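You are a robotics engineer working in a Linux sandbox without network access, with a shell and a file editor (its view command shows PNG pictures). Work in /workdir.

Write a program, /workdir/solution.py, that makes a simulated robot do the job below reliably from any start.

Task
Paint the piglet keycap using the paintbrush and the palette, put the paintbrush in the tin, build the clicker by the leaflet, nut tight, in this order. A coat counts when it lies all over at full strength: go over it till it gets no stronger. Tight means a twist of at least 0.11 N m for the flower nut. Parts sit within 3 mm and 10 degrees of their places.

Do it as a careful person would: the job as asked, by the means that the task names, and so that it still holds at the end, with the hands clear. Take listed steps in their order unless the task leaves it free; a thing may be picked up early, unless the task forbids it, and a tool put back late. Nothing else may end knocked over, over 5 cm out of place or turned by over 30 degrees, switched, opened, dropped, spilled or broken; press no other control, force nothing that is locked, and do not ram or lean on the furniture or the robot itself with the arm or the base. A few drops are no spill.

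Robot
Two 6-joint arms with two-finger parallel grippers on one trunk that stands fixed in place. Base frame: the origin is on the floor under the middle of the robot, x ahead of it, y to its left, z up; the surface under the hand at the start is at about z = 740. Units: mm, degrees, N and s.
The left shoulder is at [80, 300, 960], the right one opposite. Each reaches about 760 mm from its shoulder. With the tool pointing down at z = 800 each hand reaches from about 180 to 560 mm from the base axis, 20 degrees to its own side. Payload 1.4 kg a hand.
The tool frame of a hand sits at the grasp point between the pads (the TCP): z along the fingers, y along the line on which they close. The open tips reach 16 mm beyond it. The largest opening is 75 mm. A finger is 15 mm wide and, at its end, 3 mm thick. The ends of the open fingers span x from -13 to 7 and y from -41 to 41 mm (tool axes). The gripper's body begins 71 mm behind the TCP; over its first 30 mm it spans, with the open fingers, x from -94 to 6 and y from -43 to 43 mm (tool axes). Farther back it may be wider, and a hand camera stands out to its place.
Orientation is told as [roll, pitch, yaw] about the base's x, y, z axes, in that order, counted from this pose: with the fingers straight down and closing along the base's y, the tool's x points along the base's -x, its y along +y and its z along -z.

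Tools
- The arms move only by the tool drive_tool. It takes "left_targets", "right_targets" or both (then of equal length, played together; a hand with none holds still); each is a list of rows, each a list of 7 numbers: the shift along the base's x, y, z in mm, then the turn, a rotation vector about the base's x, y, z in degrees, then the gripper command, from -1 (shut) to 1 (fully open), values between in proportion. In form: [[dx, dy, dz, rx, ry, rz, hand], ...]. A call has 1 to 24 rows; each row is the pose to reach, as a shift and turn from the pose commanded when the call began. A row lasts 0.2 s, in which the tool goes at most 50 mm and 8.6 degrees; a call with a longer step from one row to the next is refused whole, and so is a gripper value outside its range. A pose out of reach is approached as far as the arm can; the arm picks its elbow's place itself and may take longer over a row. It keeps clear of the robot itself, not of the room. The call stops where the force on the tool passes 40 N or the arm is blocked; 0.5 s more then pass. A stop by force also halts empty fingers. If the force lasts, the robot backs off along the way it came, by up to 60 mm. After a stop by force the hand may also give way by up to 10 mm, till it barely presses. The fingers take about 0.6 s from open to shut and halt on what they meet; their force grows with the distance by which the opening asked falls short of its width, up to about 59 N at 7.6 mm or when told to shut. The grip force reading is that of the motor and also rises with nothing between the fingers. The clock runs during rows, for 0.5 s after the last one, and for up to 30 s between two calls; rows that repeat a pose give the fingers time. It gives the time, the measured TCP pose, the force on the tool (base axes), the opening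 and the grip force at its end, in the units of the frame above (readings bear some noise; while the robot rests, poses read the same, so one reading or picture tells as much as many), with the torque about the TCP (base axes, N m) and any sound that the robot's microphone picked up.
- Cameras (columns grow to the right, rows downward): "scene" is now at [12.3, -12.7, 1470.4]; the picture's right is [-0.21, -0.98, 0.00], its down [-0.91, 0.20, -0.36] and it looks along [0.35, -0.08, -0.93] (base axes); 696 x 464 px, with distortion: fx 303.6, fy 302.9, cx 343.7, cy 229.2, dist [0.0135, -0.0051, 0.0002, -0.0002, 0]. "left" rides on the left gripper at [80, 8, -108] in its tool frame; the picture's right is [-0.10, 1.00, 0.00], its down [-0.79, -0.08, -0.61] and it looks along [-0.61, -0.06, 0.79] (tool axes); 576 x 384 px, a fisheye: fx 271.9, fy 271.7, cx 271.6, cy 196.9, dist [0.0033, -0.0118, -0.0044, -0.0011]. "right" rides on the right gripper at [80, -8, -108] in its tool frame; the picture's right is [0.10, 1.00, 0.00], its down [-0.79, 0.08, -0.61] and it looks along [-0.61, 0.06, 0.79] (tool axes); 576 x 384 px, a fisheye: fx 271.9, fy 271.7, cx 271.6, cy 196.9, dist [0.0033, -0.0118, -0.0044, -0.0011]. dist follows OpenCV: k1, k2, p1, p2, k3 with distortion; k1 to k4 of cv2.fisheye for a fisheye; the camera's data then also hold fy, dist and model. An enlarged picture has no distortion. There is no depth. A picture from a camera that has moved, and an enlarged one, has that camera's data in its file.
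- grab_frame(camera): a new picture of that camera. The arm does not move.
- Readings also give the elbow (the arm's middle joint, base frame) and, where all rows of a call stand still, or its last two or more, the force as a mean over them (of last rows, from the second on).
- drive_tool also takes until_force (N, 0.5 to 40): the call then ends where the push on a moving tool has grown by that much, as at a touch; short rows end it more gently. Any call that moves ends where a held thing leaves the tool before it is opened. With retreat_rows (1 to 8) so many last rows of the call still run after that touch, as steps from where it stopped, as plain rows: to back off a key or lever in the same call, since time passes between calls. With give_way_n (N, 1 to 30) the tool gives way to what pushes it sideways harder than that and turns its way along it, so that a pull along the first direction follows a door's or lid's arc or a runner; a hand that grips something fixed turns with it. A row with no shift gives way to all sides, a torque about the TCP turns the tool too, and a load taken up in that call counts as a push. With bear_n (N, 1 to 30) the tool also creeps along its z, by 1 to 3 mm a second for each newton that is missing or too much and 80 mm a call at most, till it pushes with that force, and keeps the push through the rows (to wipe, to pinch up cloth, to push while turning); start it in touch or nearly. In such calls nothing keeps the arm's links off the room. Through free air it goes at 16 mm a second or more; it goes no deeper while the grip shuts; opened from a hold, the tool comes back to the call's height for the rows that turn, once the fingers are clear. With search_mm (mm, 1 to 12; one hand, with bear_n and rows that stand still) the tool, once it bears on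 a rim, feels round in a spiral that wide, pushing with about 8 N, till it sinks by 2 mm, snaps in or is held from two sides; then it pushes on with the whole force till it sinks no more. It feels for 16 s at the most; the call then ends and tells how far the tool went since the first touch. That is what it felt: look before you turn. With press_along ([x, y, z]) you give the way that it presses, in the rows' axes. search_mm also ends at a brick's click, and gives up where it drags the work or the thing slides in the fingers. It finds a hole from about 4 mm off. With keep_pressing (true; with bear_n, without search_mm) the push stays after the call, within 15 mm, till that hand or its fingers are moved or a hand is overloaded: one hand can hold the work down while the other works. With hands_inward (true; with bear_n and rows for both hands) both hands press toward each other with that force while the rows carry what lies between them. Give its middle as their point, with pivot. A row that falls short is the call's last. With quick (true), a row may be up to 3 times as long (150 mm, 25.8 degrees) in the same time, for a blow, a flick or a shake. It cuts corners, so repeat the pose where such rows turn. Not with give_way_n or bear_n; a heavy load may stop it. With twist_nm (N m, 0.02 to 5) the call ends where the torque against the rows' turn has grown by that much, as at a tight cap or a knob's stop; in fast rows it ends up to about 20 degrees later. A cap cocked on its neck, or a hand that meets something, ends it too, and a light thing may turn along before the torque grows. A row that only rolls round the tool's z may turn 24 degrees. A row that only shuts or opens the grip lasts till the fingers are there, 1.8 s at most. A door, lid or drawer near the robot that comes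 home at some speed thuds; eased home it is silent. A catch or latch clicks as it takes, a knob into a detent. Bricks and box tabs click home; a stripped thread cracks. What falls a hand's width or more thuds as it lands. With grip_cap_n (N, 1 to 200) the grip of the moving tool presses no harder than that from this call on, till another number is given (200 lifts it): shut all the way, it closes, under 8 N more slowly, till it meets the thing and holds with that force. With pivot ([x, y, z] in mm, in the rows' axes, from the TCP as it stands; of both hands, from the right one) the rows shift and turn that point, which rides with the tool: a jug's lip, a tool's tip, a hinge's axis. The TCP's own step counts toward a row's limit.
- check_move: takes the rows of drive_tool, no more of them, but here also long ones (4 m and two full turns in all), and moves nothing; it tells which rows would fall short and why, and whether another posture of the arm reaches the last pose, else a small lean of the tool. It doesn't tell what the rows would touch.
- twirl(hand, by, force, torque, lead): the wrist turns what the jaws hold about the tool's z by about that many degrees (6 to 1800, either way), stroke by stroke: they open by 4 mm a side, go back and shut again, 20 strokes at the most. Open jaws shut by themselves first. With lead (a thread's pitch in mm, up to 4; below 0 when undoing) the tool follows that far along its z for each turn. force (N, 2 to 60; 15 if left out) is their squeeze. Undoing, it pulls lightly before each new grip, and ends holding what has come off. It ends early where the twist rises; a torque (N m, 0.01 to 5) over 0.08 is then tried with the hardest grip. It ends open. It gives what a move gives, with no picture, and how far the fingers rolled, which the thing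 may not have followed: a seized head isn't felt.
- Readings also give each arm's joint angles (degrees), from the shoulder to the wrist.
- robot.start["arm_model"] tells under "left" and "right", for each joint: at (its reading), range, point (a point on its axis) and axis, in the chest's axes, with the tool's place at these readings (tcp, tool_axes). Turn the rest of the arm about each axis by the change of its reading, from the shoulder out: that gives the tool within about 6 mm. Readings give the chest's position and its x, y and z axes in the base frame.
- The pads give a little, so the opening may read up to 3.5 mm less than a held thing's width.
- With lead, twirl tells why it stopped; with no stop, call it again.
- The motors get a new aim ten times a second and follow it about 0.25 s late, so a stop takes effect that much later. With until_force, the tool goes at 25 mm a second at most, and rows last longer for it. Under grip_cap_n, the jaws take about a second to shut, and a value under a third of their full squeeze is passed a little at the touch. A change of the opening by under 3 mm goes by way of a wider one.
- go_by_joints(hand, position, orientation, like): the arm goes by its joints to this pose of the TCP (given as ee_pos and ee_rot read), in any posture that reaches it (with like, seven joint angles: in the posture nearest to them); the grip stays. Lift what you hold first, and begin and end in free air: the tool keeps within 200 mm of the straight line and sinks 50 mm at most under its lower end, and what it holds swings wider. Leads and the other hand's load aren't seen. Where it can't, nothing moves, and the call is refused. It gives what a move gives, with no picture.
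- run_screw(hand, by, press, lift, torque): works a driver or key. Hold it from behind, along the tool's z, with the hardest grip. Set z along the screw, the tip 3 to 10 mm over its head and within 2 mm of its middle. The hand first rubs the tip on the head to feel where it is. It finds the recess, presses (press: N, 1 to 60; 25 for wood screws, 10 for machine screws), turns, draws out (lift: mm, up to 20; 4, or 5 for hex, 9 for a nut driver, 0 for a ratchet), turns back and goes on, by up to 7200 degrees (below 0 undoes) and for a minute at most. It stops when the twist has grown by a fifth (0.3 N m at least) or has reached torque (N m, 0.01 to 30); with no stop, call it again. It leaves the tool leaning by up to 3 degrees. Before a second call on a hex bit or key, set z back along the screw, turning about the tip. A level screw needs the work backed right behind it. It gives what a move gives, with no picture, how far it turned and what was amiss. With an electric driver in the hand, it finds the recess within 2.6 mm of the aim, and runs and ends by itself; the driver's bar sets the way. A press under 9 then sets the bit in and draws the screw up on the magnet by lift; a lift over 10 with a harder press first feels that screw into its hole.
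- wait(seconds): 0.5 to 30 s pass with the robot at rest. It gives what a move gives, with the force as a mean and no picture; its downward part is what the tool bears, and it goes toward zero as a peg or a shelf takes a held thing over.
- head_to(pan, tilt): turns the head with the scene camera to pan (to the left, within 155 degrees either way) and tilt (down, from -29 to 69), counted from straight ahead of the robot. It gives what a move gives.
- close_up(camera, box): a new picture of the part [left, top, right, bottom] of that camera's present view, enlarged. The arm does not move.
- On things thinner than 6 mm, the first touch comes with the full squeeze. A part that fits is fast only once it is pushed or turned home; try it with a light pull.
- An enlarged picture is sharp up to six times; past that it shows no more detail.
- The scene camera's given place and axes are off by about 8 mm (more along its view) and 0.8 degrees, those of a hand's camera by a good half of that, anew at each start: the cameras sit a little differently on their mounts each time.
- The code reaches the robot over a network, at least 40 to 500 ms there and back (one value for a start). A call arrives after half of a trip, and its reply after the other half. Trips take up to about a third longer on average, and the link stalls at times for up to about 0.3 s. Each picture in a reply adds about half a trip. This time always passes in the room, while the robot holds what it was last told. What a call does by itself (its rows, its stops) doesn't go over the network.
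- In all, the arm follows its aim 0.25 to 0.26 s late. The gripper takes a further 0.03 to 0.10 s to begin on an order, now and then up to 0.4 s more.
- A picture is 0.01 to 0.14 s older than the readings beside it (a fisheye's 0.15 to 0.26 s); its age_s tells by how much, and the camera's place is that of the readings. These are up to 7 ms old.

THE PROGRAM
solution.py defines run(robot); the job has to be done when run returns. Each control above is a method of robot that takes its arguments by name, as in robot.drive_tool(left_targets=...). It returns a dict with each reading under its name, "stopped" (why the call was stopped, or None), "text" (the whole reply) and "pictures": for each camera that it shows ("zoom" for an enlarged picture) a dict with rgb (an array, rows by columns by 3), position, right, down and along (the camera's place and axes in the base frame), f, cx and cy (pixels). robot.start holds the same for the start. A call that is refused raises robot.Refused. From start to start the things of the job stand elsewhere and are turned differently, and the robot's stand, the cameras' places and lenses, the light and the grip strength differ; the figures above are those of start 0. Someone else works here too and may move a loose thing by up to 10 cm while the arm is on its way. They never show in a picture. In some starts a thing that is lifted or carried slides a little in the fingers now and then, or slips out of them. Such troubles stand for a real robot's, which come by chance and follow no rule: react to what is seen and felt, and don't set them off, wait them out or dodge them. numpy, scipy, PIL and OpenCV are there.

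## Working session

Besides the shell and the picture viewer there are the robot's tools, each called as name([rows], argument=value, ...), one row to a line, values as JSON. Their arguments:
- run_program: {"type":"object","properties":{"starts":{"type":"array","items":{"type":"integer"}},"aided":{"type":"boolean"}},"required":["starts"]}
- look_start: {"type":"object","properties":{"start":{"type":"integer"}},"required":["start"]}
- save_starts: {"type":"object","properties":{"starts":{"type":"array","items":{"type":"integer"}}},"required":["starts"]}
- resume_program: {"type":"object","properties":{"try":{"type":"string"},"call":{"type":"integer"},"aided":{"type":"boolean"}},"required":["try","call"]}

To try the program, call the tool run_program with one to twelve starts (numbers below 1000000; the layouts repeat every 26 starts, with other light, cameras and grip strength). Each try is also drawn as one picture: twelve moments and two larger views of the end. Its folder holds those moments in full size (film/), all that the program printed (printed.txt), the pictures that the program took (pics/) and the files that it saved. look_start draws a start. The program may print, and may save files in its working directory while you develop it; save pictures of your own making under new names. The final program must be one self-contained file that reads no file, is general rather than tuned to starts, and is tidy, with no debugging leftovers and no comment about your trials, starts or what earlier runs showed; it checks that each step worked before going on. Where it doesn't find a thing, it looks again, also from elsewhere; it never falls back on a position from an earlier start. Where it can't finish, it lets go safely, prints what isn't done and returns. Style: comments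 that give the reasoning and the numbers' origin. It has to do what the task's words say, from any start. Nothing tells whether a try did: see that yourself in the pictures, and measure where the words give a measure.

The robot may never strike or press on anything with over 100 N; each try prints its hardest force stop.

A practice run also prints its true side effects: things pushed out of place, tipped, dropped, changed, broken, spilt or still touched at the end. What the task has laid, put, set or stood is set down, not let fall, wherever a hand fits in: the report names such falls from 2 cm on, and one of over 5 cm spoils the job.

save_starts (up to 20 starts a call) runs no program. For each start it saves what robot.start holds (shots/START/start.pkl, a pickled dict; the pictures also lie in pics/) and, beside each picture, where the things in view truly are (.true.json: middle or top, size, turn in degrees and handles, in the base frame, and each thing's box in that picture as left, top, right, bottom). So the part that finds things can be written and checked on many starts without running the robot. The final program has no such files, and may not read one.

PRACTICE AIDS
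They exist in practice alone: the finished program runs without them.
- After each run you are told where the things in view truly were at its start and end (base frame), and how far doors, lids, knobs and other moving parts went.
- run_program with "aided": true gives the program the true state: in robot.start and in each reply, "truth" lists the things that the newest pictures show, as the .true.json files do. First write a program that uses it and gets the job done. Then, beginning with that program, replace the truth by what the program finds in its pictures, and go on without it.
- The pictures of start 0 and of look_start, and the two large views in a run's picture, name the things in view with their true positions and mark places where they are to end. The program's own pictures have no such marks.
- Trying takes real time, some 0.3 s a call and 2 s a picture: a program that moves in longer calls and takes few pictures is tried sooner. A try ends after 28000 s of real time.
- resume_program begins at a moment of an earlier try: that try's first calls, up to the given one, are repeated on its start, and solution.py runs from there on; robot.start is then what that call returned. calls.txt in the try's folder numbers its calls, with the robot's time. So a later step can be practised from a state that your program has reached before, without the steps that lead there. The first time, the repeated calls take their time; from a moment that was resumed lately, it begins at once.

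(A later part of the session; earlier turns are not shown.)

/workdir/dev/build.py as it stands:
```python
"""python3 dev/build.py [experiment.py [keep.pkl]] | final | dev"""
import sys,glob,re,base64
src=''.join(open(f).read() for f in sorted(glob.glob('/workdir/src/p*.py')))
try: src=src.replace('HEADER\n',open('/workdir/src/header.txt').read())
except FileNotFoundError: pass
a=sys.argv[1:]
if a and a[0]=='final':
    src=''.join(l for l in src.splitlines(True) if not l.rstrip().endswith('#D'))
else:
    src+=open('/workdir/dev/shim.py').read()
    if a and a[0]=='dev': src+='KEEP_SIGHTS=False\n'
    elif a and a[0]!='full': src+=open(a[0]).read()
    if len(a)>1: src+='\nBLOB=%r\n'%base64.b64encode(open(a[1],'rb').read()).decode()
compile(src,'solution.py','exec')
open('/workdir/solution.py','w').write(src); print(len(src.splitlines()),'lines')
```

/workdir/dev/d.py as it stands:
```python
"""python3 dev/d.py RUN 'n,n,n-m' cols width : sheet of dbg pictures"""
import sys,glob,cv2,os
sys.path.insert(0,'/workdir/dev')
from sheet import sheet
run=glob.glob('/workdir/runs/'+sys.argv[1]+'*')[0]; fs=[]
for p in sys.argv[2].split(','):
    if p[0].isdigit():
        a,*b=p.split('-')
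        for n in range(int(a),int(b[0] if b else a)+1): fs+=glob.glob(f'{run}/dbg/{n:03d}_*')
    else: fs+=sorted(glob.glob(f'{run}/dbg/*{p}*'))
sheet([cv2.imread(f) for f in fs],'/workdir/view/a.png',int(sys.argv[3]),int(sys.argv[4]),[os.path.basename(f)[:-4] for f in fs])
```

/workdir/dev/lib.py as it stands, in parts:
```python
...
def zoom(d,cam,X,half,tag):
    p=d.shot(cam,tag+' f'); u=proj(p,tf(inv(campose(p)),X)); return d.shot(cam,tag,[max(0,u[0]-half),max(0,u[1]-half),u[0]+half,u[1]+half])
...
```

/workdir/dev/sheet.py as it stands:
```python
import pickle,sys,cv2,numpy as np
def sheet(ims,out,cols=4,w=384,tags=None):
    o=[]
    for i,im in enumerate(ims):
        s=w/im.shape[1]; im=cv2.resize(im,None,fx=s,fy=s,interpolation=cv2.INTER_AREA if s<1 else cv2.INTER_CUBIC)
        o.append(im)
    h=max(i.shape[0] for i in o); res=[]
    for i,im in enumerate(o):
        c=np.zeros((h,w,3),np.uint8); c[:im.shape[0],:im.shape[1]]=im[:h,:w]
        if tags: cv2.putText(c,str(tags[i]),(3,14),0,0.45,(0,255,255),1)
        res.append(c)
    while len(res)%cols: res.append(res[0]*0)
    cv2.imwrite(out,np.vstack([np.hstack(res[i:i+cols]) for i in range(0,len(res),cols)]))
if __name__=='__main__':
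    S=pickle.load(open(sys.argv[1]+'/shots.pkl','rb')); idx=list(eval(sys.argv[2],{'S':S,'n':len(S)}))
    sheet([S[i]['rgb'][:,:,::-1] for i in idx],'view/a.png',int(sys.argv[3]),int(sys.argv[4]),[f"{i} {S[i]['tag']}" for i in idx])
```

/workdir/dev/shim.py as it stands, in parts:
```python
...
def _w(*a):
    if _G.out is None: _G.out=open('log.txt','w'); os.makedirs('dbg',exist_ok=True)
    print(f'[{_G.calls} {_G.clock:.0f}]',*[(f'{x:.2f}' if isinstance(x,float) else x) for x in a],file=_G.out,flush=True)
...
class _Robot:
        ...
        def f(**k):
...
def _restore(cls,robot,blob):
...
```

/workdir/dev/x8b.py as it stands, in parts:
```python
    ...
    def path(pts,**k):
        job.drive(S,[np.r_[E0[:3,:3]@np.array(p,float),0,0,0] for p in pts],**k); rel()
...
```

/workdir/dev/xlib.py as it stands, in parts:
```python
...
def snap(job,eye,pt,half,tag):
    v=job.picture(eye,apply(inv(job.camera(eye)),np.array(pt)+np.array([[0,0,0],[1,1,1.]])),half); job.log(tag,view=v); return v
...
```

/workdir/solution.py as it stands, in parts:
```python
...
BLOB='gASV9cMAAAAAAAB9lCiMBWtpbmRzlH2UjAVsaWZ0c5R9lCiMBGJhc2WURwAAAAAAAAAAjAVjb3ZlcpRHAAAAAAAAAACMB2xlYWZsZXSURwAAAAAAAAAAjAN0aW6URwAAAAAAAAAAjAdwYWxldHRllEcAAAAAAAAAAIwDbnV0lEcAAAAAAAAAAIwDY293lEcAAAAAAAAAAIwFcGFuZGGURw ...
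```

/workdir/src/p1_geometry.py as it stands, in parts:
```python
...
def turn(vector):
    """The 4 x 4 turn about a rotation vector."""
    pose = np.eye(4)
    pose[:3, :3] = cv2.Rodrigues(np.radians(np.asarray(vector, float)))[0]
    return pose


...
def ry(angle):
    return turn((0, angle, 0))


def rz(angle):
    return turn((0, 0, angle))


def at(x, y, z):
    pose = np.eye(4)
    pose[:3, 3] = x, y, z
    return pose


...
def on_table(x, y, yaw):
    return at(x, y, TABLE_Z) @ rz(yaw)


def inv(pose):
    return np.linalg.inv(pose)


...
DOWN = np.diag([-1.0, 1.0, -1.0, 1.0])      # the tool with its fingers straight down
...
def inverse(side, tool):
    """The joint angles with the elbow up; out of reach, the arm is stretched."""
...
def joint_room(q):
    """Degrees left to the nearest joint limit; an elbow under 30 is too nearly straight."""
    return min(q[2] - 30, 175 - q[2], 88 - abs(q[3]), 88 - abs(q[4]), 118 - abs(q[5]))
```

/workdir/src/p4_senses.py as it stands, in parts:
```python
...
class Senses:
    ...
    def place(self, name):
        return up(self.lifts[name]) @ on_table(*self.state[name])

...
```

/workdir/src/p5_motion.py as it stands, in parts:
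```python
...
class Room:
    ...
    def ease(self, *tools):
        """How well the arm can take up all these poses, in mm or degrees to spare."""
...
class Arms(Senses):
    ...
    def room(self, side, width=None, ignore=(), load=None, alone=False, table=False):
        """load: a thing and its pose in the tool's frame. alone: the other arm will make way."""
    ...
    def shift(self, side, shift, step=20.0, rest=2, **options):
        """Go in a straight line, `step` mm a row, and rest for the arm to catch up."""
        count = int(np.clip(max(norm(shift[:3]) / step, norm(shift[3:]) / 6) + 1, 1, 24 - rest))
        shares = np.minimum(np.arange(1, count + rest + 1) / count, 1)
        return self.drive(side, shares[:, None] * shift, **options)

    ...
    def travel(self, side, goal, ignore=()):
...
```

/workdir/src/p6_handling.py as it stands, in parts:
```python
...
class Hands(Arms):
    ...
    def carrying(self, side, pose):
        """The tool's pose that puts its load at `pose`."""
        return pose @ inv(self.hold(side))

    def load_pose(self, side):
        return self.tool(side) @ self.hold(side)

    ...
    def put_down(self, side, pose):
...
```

```bash
cd /workdir && grep -v "route\|text:" runs/024_start25/log.txt | cut -c1-220; python3 dev/d.py 024 '1-16' 4 420
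```

```text
[1 129]    > drive r 7 [-40.0, -80.0, 0.0, 0.0, 0.0, 0.0, -1.0]  => [188.7, -76.2, 1023.6] [-65.7, -35.7, 177.3] F [1.9, 1.2, 0.0] T [-0.02, -0.01, -0.03] w 7.70 56.00 
[2 131]    > drive l 8 [80.5, 60.7, -157.1, 6.4, 18.2, 27.1, -1.0]  => [400.2, 118.2, 771.4] [1.6, 30.9, 78.1] F [-1.7, 0.0, 0.0] T [0.01, 0.02, -0.01] w 28.20 55.90 
[3 133]    > drive l 7 [0.9, 1.3, 1.5, 0.7, 0.1, 0.3, -1.0]  => [401.4, 119.0, 774.3] [1.8, 30.2, 78.8] F [-0.5, 0.2, 0.4] T [-0.02, 0.02, 0.01] w 28.20 55.80 
[4 135]    > drive l 8 [-0.4, 0.5, -20.5, -0.1, 0.1, -0.3, -1.0]  => [401.5, 119.6, 757.4] [1.8, 30.3, 78.9] F [-0.9, -0.1, 1.8] T [0.04, -0.02, -0.02] w 28.20 56.20 
[5 135] F [0.17 0.17 0.17 0.17 0.17 0.17 0.17 0.19 0.17 0.16 0.09 0.18 0.52 0.18 0.09] #1
[5 135] [(70, 0, 15, 150, 114), (70, 1, 30, 165, 130), (70, 1, 60, 210, 135), (70, 1, 45, 195, 140), (70, 1, 30, 180, 143), (70, 0, 15, 165, 141), (70, 1, 45, 180, 154), (70, 0, 30, 195, 161)]
[6 142]    > drive r 18 [227.9, 32.2, -166.8, -24.6, 57.6, -88.9, -1.0]  => [415.6, -47.7, 856.4] [2.1, -30.8, 39.3] F [3.0, 2.2, 0.0] T [-0.07, 0.08, -0.03] w 7.70 56.30 
[7 144]    > drive r 7 [0.9, 3.6, -14.7, -0.3, 0.3, 0.2, -1.0]  => [417.5, -42.2, 844.9] [2.2, -30.8, 39.5] F [-0.7, -0.3, 0.8] T [-0.03, 0.03, 0.0] w 7.70 55.70 
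[8 146]    > drive r 7 [-1.0, -1.9, -3.2, -0.4, 0.2, -0.0, -1.0]  => [416.4, -43.7, 841.5] [1.9, -30.4, 39.5] F [0.2, 0.5, 0.9] T [0.01, 0.03, 0.02] w 7.70 55.90 
[9 148]    > drive r 6 [0.2, -0.4, -15.7, 0.1, 0.1, 0.1, -1.0]  => [416.5, -43.7, 829.3] [1.9, -30.4, 39.5] F [-1.0, -2.1, 2.2] T [-0.16, 0.16, 0.04] w 7.70 56.80 
[9 148] tip [378.02 -82.75 747.6 ]
[10 153]    > drive r 24 [0.0, -0.0, 0.0, 0.0, 0.0, 0.0, -1.0]  => [418.2, -42.4, 829.3] [1.9, -30.8, 39.6] F [0.6, 1.2, 2.2] T [-0.18, 0.27, 0.0] w 7.70 56.50 
[11 155]    > drive r 5 [0.0, 0.0, 45.0, 0.0, 0.0, 0.0, -1.0]  => [414.6, -44.6, 863.2] [2.0, -29.8, 39.7] F [1.5, -0.4, -0.8] T [0.01, 0.02, 0.0] w 7.70 56.00 
[12 155] dipped #2
[13 160]    > drive r 22 [-84.6, 57.0, 53.8, 54.0, -23.9, 75.5, -1.0]  => [329.5, 12.7, 921.2] [-59.6, -76.5, 177.0] F [2.6, 1.7, -2.0] T [-0.05, -0.02, -0.02] w 7.70 56.00 
[14 162]    > drive r 4 [63.1, 31.4, -39.7, 0.0, 0.0, 0.0, -1.0]  => [393.8, 45.3, 881.0] [-60.9, -76.0, 178.2] F [-2.7, -0.4, -0.2] T [-0.01, -0.06, -0.04] w 7.70 55.90 
[14 162] KEEP table call 14
[15 164]    > drive r 6 [4.5, 22.8, -20.5, -0.5, 0.6, 0.4, -1.0]  => [401.1, 66.9, 865.0] [-60.1, -76.5, 177.6] F [0.5, 0.3, 0.3] T [0.0, 0.01, 0.05] w 7.70 56.50 
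[16 166]    > drive r 7 [-2.7, 1.2, -17.4, -0.4, 0.1, 0.2, -1.0]  => [398.1, 68.0, 849.4] [-58.3, -77.3, 176.0] F [0.1, 0.4, 0.7] T [-0.11, 0.07, -0.06] w 7.70 55.90 
[16 166] TIP [-4.44  1.22  2.88] LF [-1.4, 0.6, 2.5] [401.5, 119.3, 757.3]
[17 166] T [ 0.17 -0.    0.12  0.17  0.18  0.19  0.19  0.21  0.2   0.19  0.11  0.2   0.54  0.2   0.11] #3
[18 172]    > drive r 24 [0.0, -0.0, 0.0, 0.0, 0.0, 0.0, -1.0]  => [400.4, 68.0, 849.5] [-62.5, -77.3, -179.8] F [7.5, 0.6, -1.8] T [-0.08, -0.01, 0.01] w 7.70 55.50 
[18 172] TIP [-2.42 -0.5   3.5 ] LF [0.9, 0.4, 2.3] [401.5, 119.2, 757.3]
[19 177]    > drive r 24 [-0.0, -0.0, 0.0, 0.0, 0.0, 0.0, -1.0]  => [396.8, 67.4, 849.6] [-59.4, -78.0, 177.2] F [0.4, -0.8, 1.1] T [0.02, 0.07, -0.04] w 7.60 55.80 
[19 177] TIP [-5.12  3.6   3.28] LF [-1.0, -0.6, 3.1] [401.5, 119.2, 757.3]
[20 177] T [0.18 0.19 0.   0.19 0.19 0.2  0.2  0.22 0.21 0.2  0.12 0.22 0.57 0.21 0.12] #4
[21 179]    > drive r 4 [-2.7, -18.9, 17.9, -0.1, -1.6, -0.5, -1.0]  => [391.1, 49.1, 856.7] [-55.0, -76.3, 172.5] F [0.4, 0.4, -1.0] T [0.02, 0.01, 0.0] w 7.60 56.00 
[22 179] F [0.17 0.18 0.17 0.17 0.17 0.17 0.18 0.2  0.18 0.18 0.1  0.19 0.54 0.19 0.1 ] #5
[23 179] in hand right brush 0.59 40 [ 0.48 -0.09 -1.66 -0.01  1.88 -0.56] [0.27 0.3  1.55 2.94 2.28 0.32] [ 10.07  -0.31  -7.05 -44.39  -0.54 173.91] #6
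[24 181]    > drive r 5 [8.4, 17.5, 4.1, -0.5, -1.2, -0.1, -1.0]  => [400.8, 65.4, 862.2] [-54.6, -74.9, 172.0] F [-0.2, -0.8, -0.8] T [0.03, 0.01, 0.01] w 7.60 56.00 
[25 183]    > drive r 6 [-1.3, 1.2, -14.4, -0.2, 0.2, 0.0, -1.0]  => [401.4, 67.8, 854.7] [-56.2, -74.4, 173.6] F [0.2, -0.9, -0.3] T [0.02, 0.01, 0.03] w 7.60 55.60 
[25 183] TIP [-1.09 -2.46  8.15] LF [0.3, -0.6, 2.2] [401.5, 119.1, 757.3]
[26 183] T [0.04 0.21 0.21 0.2  0.2  0.21 0.21 0.23 0.22 0.21 0.14 0.23 0.56 0.22 0.13] #7
[27 188]    > drive r 24 [0.0, -0.0, 0.0, 0.0, 0.0, 0.0, -1.0] {'bear_n': 3, 'press_along': [0, 0, -1]} => [401.1, 68.9, 845.3] [-74.4, -76.7, -167.9] F [2.7, -0.2, 4.0] T [0.03, 0.15, -0.01] w 7.60 55.70 
[27 188] TIP [5.42 3.81 2.05] LF [-0.5, 0.2, 3.6] [401.6, 119.4, 757.2]
[28 194]    > drive r 24 [-0.0, -0.0, 0.0, 0.0, 0.0, 0.0, -1.0] {'bear_n': 3, 'press_along': [0, 0, -1]} => [401.6, 74.4, 842.9] [-79.1, -74.5, -162.7] F [-2.1, -2.2, 7.9] T [0.04, 0.07, -0.01] w 7.60 56.00 
[28 194] TIP [13.96  3.05  0.72] LF [-0.1, 0.3, 1.6] [401.6, 119.4, 757.2]
[29 194] T [1.44 0.21 0.22 0.21 0.21 0.04 0.09 0.23 0.22 0.21 0.13 0.41 0.51 0.21 0.13] #8
[30 195]    > drive r 4 [-6.7, -27.6, 24.9, -6.4, -0.1, -2.0, -1.0]  => [396.1, 44.9, 836.7] [-42.0, -72.0, 158.6] F [1.2, -0.2, 0.6] T [0.09, -0.04, 0.01] w 7.70 55.80 
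[31 195] F [0.2  0.21 0.21 0.2  0.2  0.2  0.21 0.23 0.21 0.21 0.13 0.22 0.56 0.22 0.13] #9
[32 195] in hand right brush 0.59 40 [-0.17 -0.51 -0.19  0.1   0.05  0.88] [0.28 0.28 1.61 2.94 2.23 0.25] [  10.32    0.2    -7.12   44.52    0.05 -174.07] #10
[33 198]    > drive r 7 [4.3, 22.3, 24.0, 3.4, 2.8, 1.6, -1.0]  => [398.7, 61.2, 853.5] [-39.0, -76.0, 156.7] F [-6.1, -0.4, 0.5] T [-0.03, -0.05, 0.01] w 7.70 56.40 
[34 200]    > drive r 5 [1.7, 6.0, -5.8, 2.7, -1.2, 0.5, -1.0]  => [400.7, 66.6, 850.2] [-50.0, -76.0, 167.6] F [-1.4, -0.6, 0.0] T [-0.05, 0.04, -0.02] w 7.70 56.00 
[34 200] TIP [-4.68 -0.14  3.44] LF [-0.6, 0.1, 1.6] [401.6, 119.3, 757.3]
[35 200] T [0.19 0.07 0.2  0.19 0.19 0.2  0.21 0.23 0.21 0.2  0.12 0.21 0.55 0.22 0.12] #11
[36 205]    > drive r 24 [0.0, -0.0, 0.0, 0.0, 0.0, 0.0, -1.0] {'bear_n': 7, 'press_along': [0, 0, -1]} => [402.8, 70.5, 841.4] [-83.3, -78.6, -158.7] F [3.0, -0.8, 5.9] T [-0.2, 0.11, -0.04] w 7.70 55.90 
[36 205] TIP [ 8.62  6.54 -0.06] LF [1.1, 0.4, 2.4] [401.7, 119.6, 757.2]
[37 211]    > drive r 24 [-0.0, -0.0, 0.0, 0.0, 0.0, 0.0, -1.0] {'bear_n': 7, 'press_along': [0, 0, -1]} => [408.9, 81.6, 829.4] [-72.5, -72.3, -169.1] F [1.8, -1.2, 11.5] T [-1.45, -0.8, -0.35] w 7.70 56.40 
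[37 211] TIP [ 24.64  -5.53 -13.65] LF [-0.3, -0.9, 0.5] [401.9, 117.0, 757.4]
[38 211] T [ 0.07  0.08  0.08  0.07  0.07  0.07  0.08  0.1   0.08  0.07  0.68  0.06  0.41  0.08 -0.  ] #12
[39 212]    > drive r 5 [-13.3, -34.5, 38.1, -5.6, 3.1, -1.8, -1.0]  => [396.0, 59.6, 842.1] [-63.3, -70.9, -178.7] F [3.8, 7.1, -1.3] T [0.52, -0.22, -0.02] w 7.70 56.00 
[40 212] F [ 0.16  0.1   0.1   0.09  0.09  1.29  0.11  0.12  0.1   0.08 -0.13  0.04  0.43  0.09  0.02] #13
[41 212] in hand right brush 0.43 29 [ 0.23  0.19 -1.13  0.01  1.18  0.01] [0.29 0.29 1.57 2.92 2.32 0.3 ] [  10.66    0.01   -8.23   46.31    0.03 -173.6 ] #14
[41 212] END real 86.91
```

View /workdir/view/a.png

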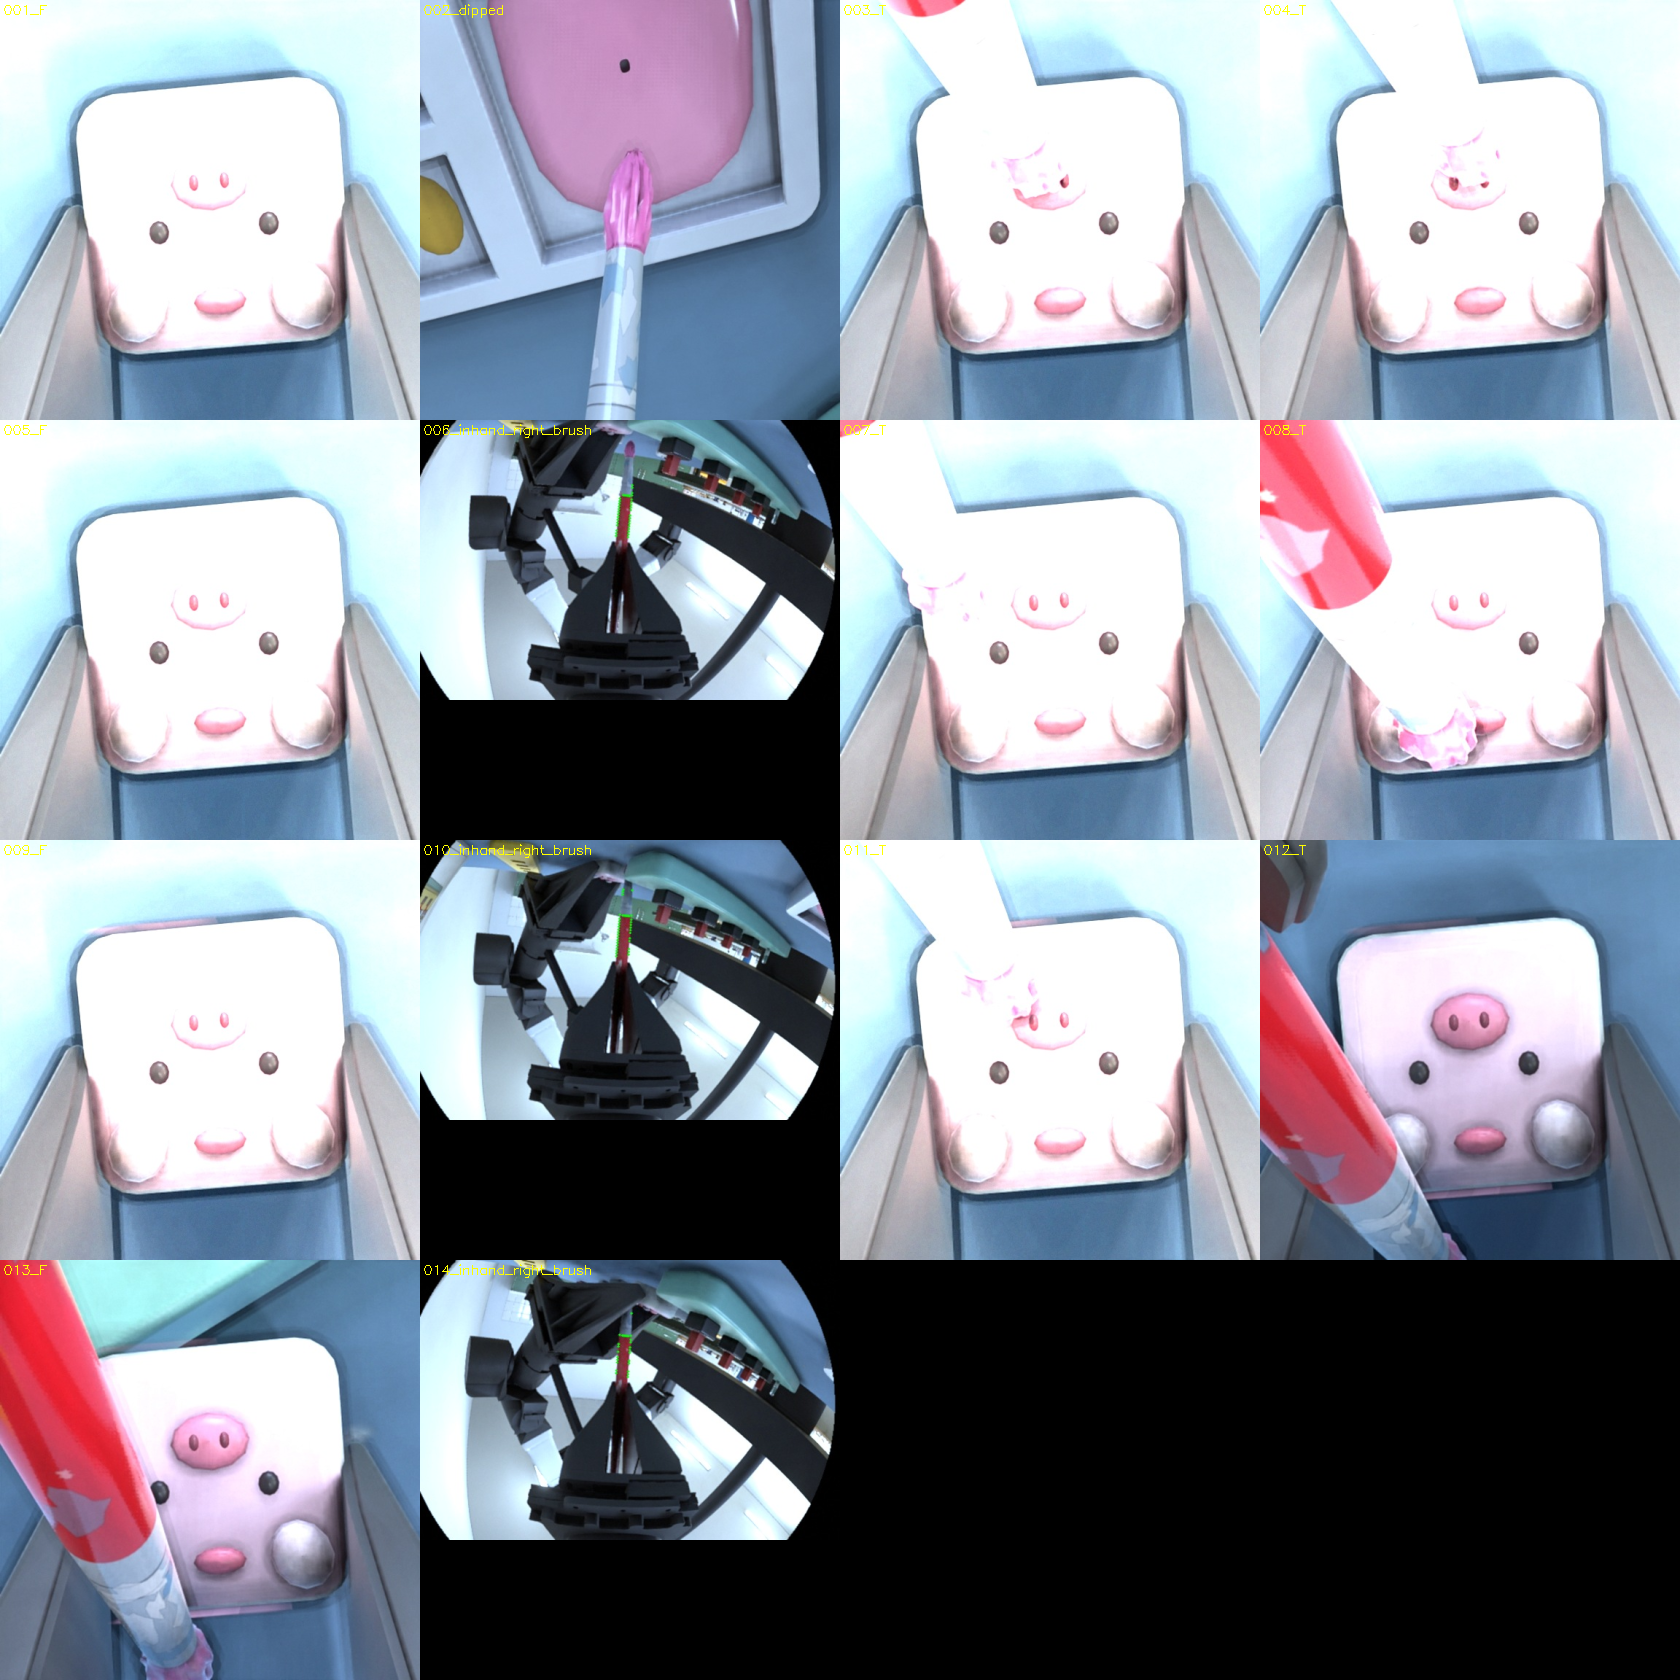

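```bash
cd /workdir && ls runs/024_start25/pics | grep png | tr '\n' ' '; python3 - <<'E'
import sys,cv2,glob
sys.path.insert(0,'dev')
from sheet import sheet
fs=sorted(glob.glob('runs/024*/pics/*zoom.png'))[-6:]
sheet([cv2.imread(f) for f in fs],'view/a.png',3,600,[f.split('/')[-1] for f in fs])
E
```

```text
123_zoom.png 132_zoom.png 138_zoom.png 142_zoom.png 144_zoom.png 145_right.png 149_zoom.png 153_zoom.png 155_zoom.png 156_right.png 159_zoom.png 163_zoom.png 165_zoom.png 166_right.png 
```

View /workdir/view/a.png

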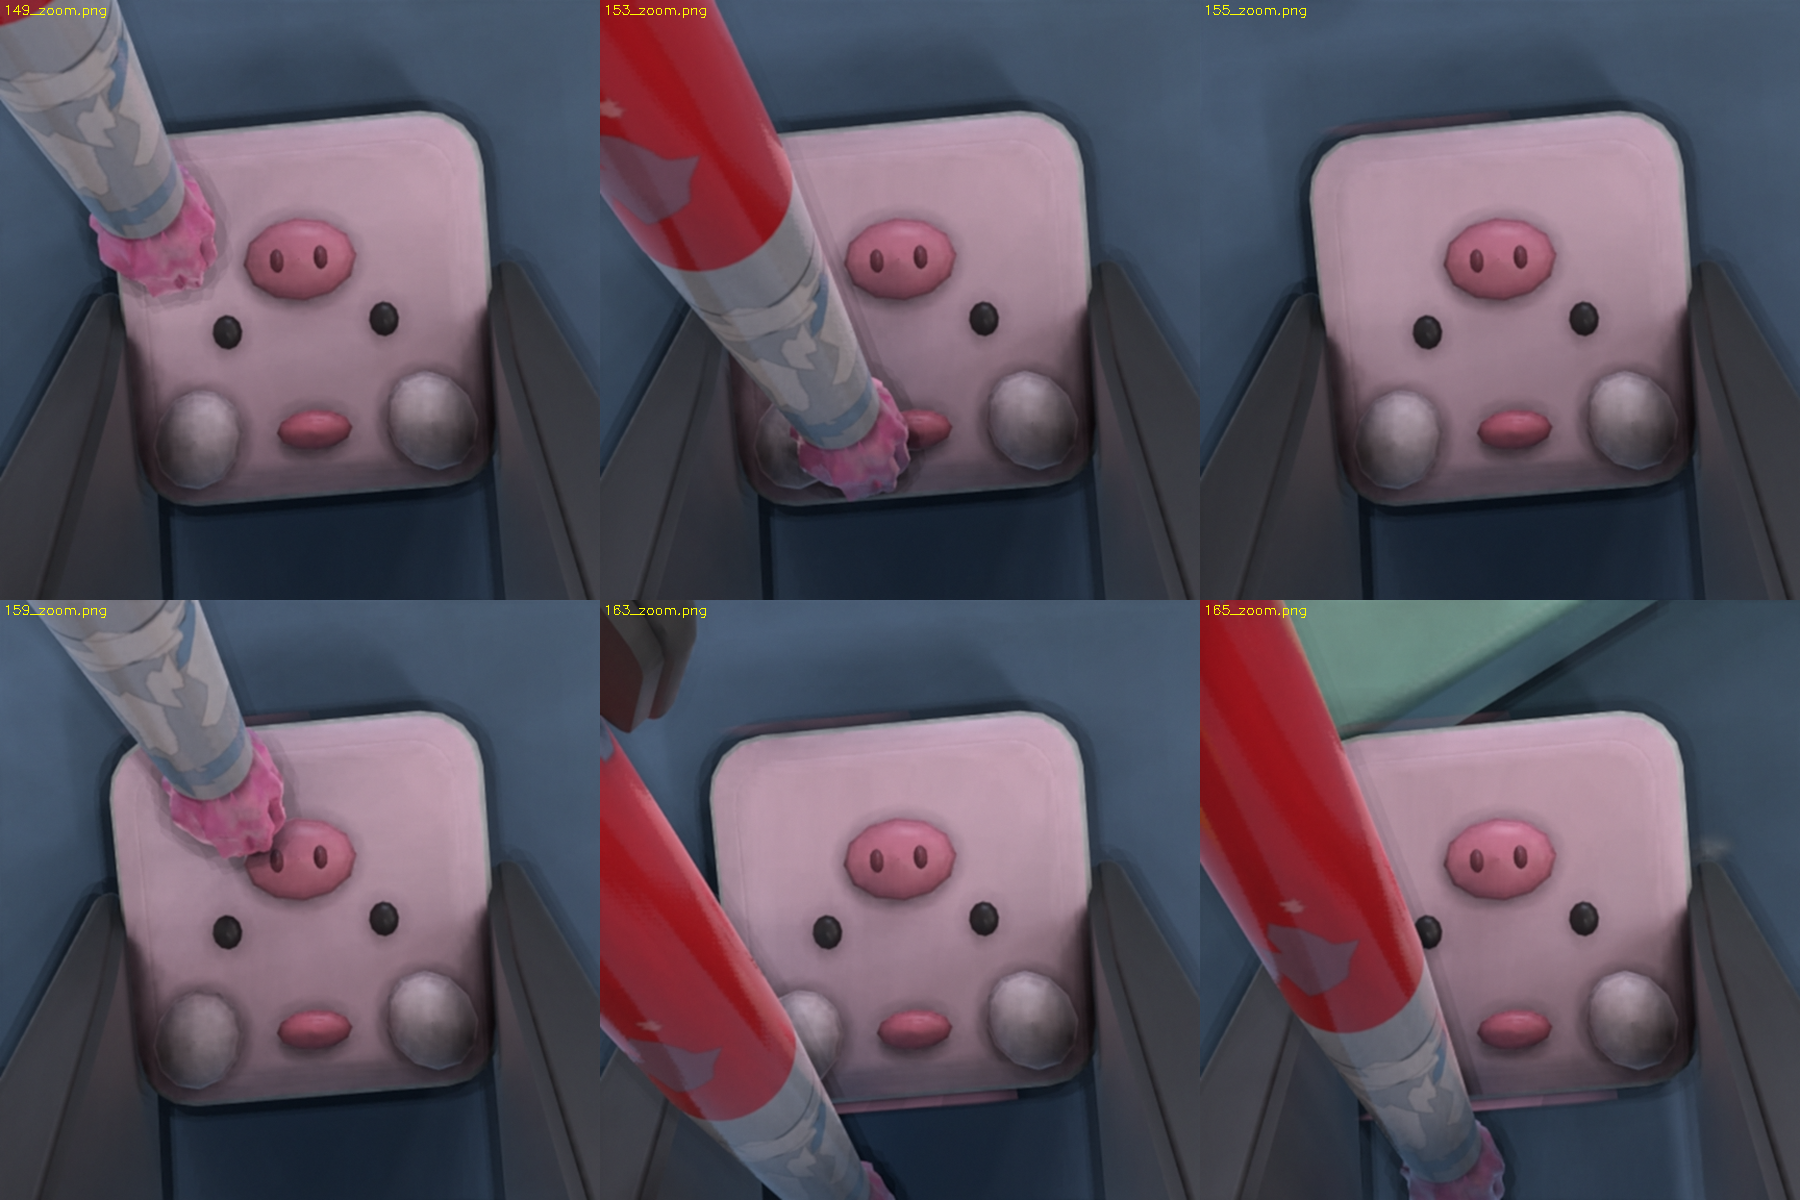

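```bash
cd /workdir && tail -3 runs/024_start25/calls.txt | cut -c1-150 && cat > dev/x9b.py <<'E'
def experiment(robot):
    job=_restore(Hands,robot,BLOB); S='right'
    B=job.load_pose(S)
    job.shift(S,np.r_[-B[:3,0]*50,0,0,0]); job.shift(S,np.r_[0,-120,30,0,0,0])
    job.shift('left',np.r_[0,0,60,0,0,0])
    P=job.load_pose('left')
    for yaw,tilt in ((0,(0,0,0)),(0,(0,-40,0)),(0,(0,40,0)),(0,(40,0,0))):
        T=job.carrying('left',at(360,150,900)@P@at(0,0,0)@inv(at(*P[:3,3])@np.eye(4)) if 0 else at(360,150,900)@turn(tilt)@at(*-P[:3,3])@P)
        _w(inverse('left',T))
        if joint_room(inverse('left',T))>0:
            job.travel('left',T); snap(job,'scene',job.load_pose('left')[:3,3],25,'S')
    P=on_table(395,135,75)@rz(-job.spin)
    job.put_down('left',P)
    c=job.place('piglet')[:3,3]
    for yaw in (-100,-40,20,80):
        T=at(*c)@rz(yaw)@ry(-25)@DOWN@at(-20,0,-45)
        if job.room('left',table=True).ease(T)>0:
            job.travel('left',T); snap(job,'left',c+(0,0,7),25,'L')
E
cat dev/xlib.py dev/x9b.py > dev/x9.py && python3 dev/build.py dev/x9.py runs/024*/keep_table.pkl
```

```text
132 212.5 s drive_tool
133 212.8 s close_up
134 213.1 s grab_frame
1434 lines
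```

resume_program(try="024_start25", call=134, aided=true)

```text
start 25: the program ran to its end; ended at 249 s after 22 calls; force stops 0; side effects: ck brush is still touched; picture: runs/025_start25/film.png
truly, at the start (base frame, mm): paintbrush middle [385.0, -336.0, 762.0], turned 28.0 degrees; piglet keycap middle [383.0, 106.0, 747.0], turned -23.0 degrees; palette middle [410.0, -93.0, 745.0], turned -26.0 degrees; tin top [267.0, -255.0, 744.0], turned -94.0 degrees; clicker base middle [306.0, 28.0, 759.0], turned -169.0 degrees; clicker cover middle [473.0, 226.0, 744.0], turned -80.0 degrees; flower nut middle [343.0, 368.0, 747.0], turned -42.0 degrees; hen keycap middle [350.0, 240.0, 747.0], turned 10.0 degrees; cow keycap middle [361.0, 183.0, 747.0], turned -88.0 degrees; panda keycap middle [299.0, 140.0, 747.0], turned 128.0 degrees; brush rest middle [387.0, -340.0, 752.0], turned -62.0 degrees; tin middle [267.0, -255.0, 749.0], turned -94.0 degrees; first switch stem middle [383.0, 42.0, 774.0], slid to -0.0 (shut 0.0, open 3.0); second switch stem middle [345.0, 35.0, 774.0], slid to -0.0 (shut 0.0, open 3.0); third switch stem middle [308.0, 28.0, 774.0], slid to -0.0 (shut 0.0, open 3.0); fourth switch stem middle [271.0, 21.0, 774.0], slid to -0.0 (shut 0.0, open 3.0)
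truly, at the end (base frame, mm): paintbrush middle [379.0, -11.0, 881.0], turned -151.0 degrees; piglet keycap middle [396.0, 139.0, 747.0], turned -14.0 degrees; palette middle [411.0, -92.0, 745.0], turned -27.0 degrees; tin top [267.0, -255.0, 744.0], turned -94.0 degrees; clicker base middle [306.0, 25.0, 759.0], turned -171.0 degrees; clicker cover middle [473.0, 226.0, 744.0], turned -80.0 degrees; flower nut middle [343.0, 368.0, 747.0], turned -42.0 degrees; hen keycap middle [350.0, 240.0, 747.0], turned 10.0 degrees; cow keycap middle [358.0, 184.0, 747.0], turned -90.0 degrees; panda keycap middle [299.0, 140.0, 747.0], turned 128.0 degrees; first switch stem middle [383.0, 38.0, 774.0], slid to -0.0 (shut 0.0, open 3.0); second switch stem middle [346.0, 32.0, 774.0], slid to -0.0 (shut 0.0, open 3.0); third switch stem middle [308.0, 26.0, 774.0], slid to -0.0 (shut 0.0, open 3.0); fourth switch stem middle [271.0, 20.0, 774.0], slid to -0.0 (shut 0.0, open 3.0); leaflet middle [635.0, -25.0, 873.0], turned -90.0 degrees; tin middle [267.0, -255.0, 749.0], turned -94.0 degrees
truly, parts that move: first switch stem slides from 0 (shut) to 3 (open) mm: -0 at the start, -0 to -0 on the way, -0 at the end; second switch stem slides from 0 (shut) to 3 (open) mm: -0 at the start, -0 to -0 on the way, -0 at the end; third switch stem slides from 0 (shut) to 3 (open) mm: -0 at the start, -0 to -0 on the way, -0 at the end; fourth switch stem slides from 0 (shut) to 3 (open) mm: -0 at the start, -0 to -0 on the way, -0 at the end
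```

```bash
cd /workdir && cat > dev/raw.py <<'E'
"""python3 dev/raw.py RUN cols width [first last] : raw pictures"""
import sys,cv2,glob
sys.path.insert(0,'/workdir/dev')
from sheet import sheet
fs=sorted(glob.glob(f'/workdir/runs/{sys.argv[1]}*/pics/*.png'))
if len(sys.argv)>4: fs=fs[int(sys.argv[4]):(int(sys.argv[5]) if len(sys.argv)>5 else None)]
sheet([cv2.convertScaleAbs(cv2.imread(f),alpha=1.25) for f in fs],'/workdir/view/a.png',int(sys.argv[2]),int(sys.argv[3]),[f.split('/')[-1] for f in fs])
E
grep -v "route\|text:\|   >" runs/025_start25/log.txt | cut -c1-220; python3 dev/raw.py 025 3 600
```

```text
[3 218] [ -3.58  20.34 105.78  60.94 -30.01  77.06]
[5 220] S #1
[5 220] [ -5.03  -8.04 143.08  11.76 -26.84  77.81]
[7 222] S #2
[7 222] [ -2.89  53.84  69.16 104.97 -31.68  75.2 ]
[7 222] [-22.63  24.28  88.43  78.56   6.24 101.43]
[9 225] S #3
[15 234] see left piglet share 0.93 seen 1.00 chi 0 [ 0.37  0.04  0.33  0.05 -0.17  0.01] [0.12 0.12 0.28 0.37 0.36 0.14] #4
[18 242] L #5
[20 245] L #6
[22 249] L #7
[22 249] END real 34.81
```

View /workdir/view/a.png

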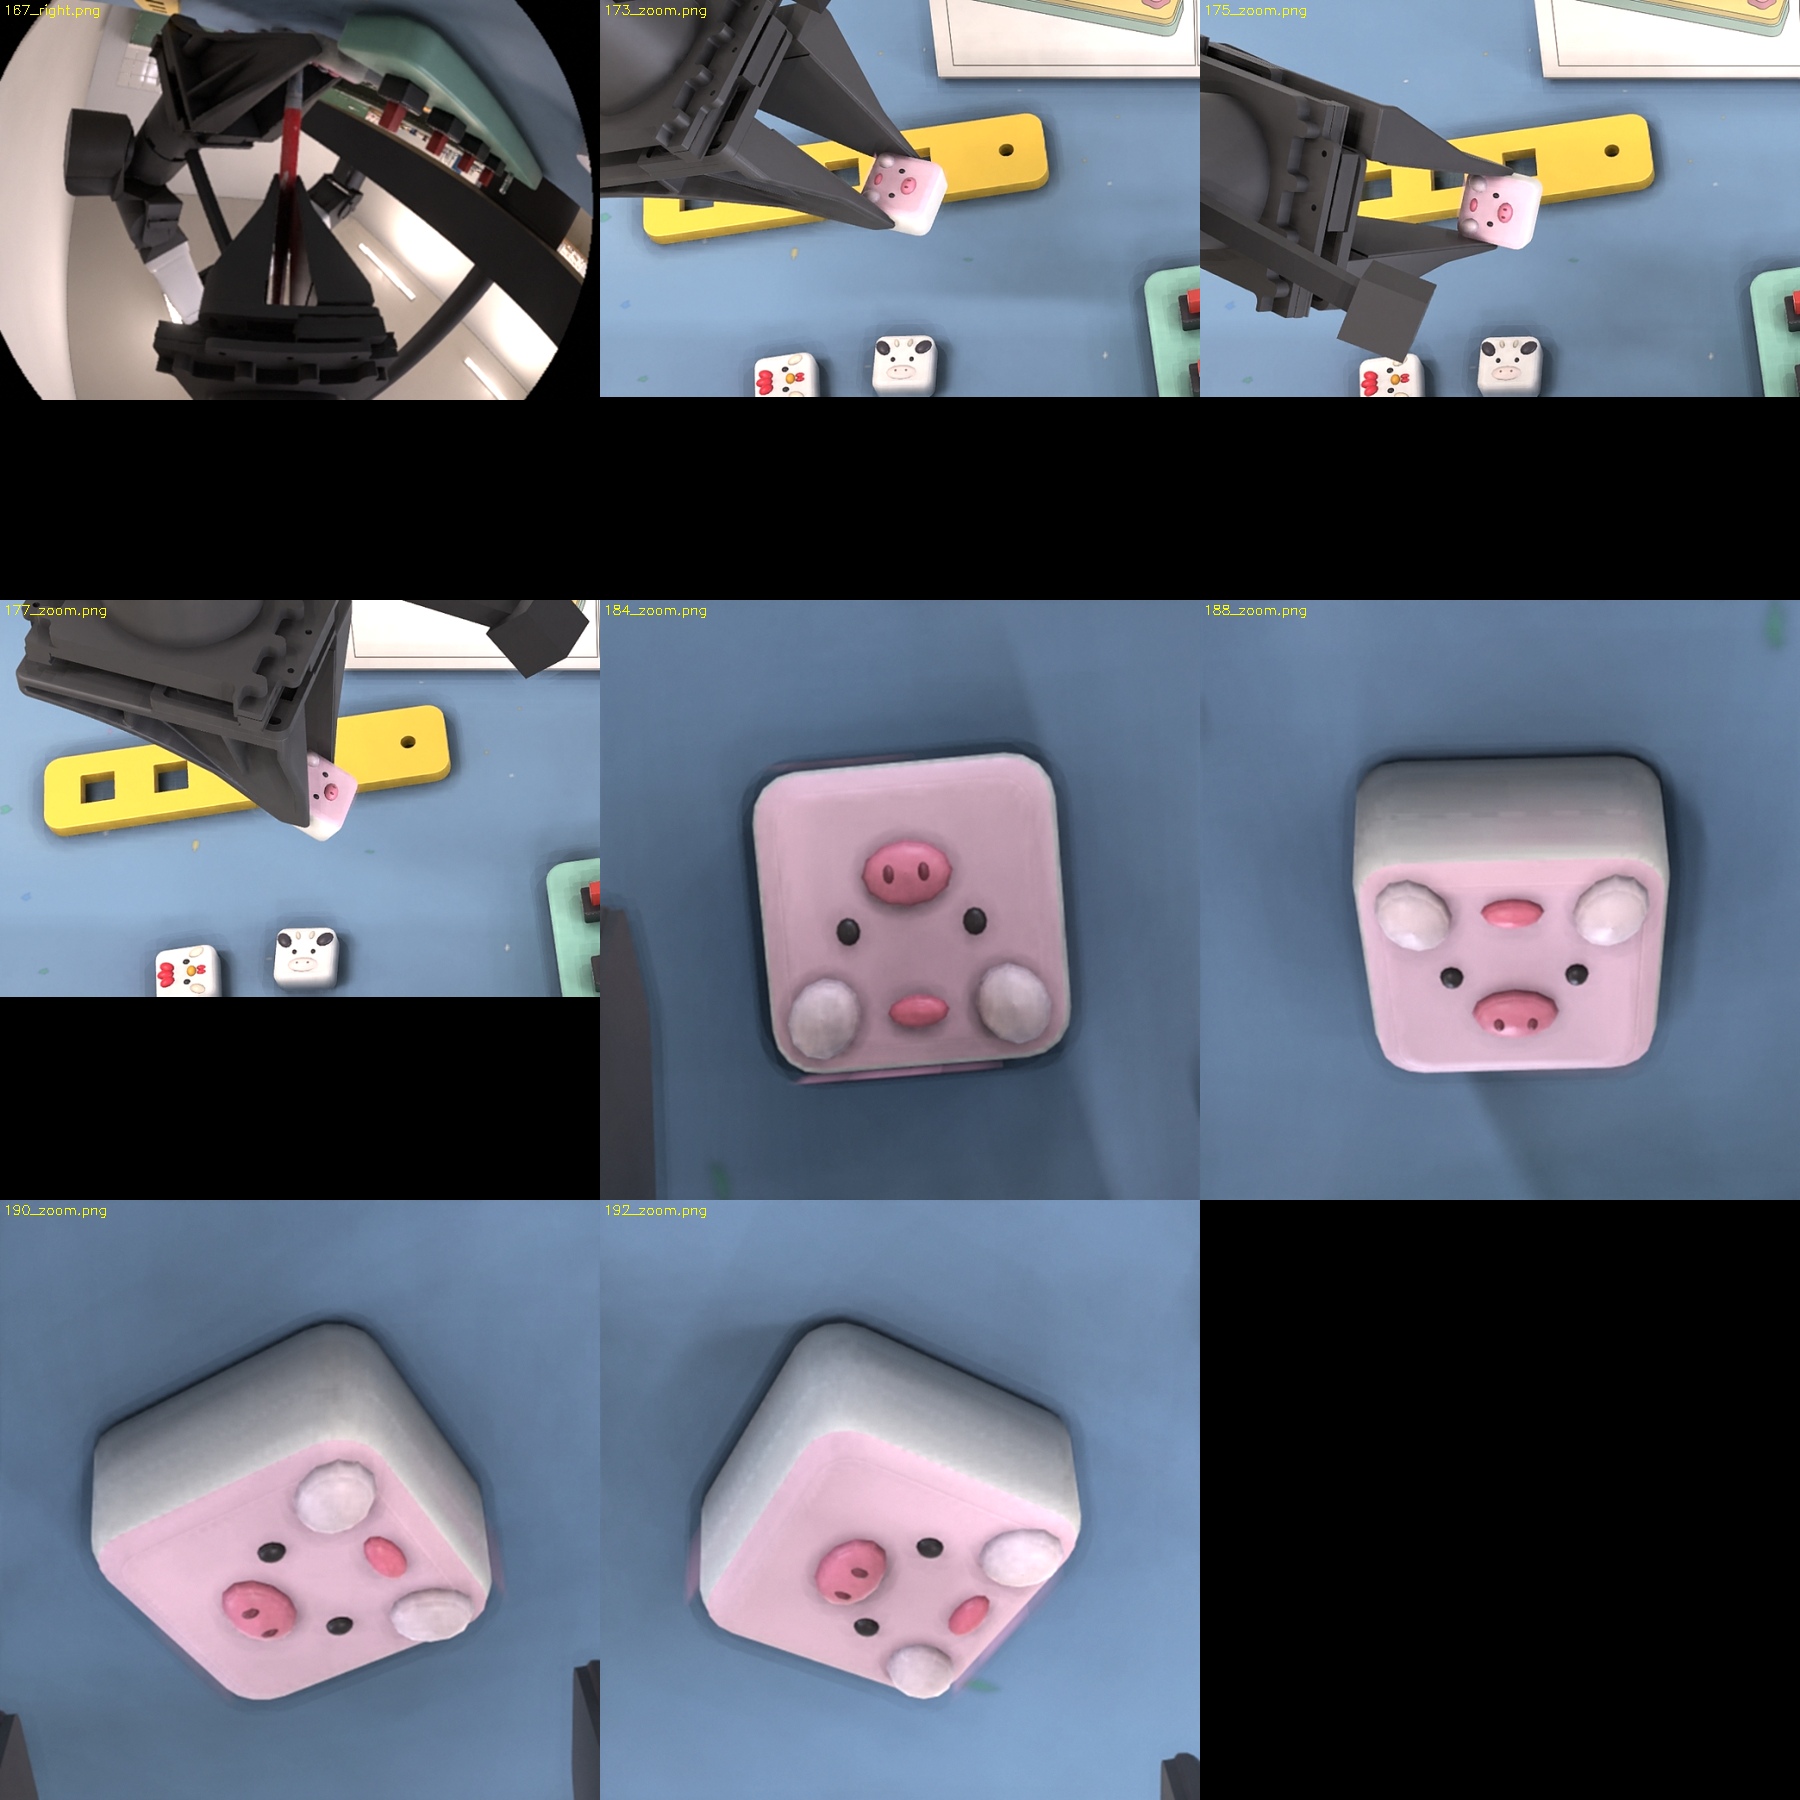

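```bash
cd /workdir && python3 - <<'E'
import sys,cv2,glob,numpy as np
sys.path.insert(0,'dev')
from sheet import sheet
ims=[];ims2=[]
for n in (184,188,190,192):
    im=cv2.imread(glob.glob(f'runs/025*/pics/{n}_zoom.png')[0])[80:520,60:500].astype(np.float32)
    g=cv2.GaussianBlur(im,(0,0),1.2); L=np.log((g[...,2]+2)/(g[...,1]+2))
    ims.append(np.clip(255*(im/200)**.7,0,255).astype(np.uint8)); ims2.append(cv2.applyColorMap(np.clip(140+L*400,0,255).astype(np.uint8),cv2.COLORMAP_TURBO))
sheet(ims+ims2,'view/a.png',4,480)
E
```

```text
(no output)
```

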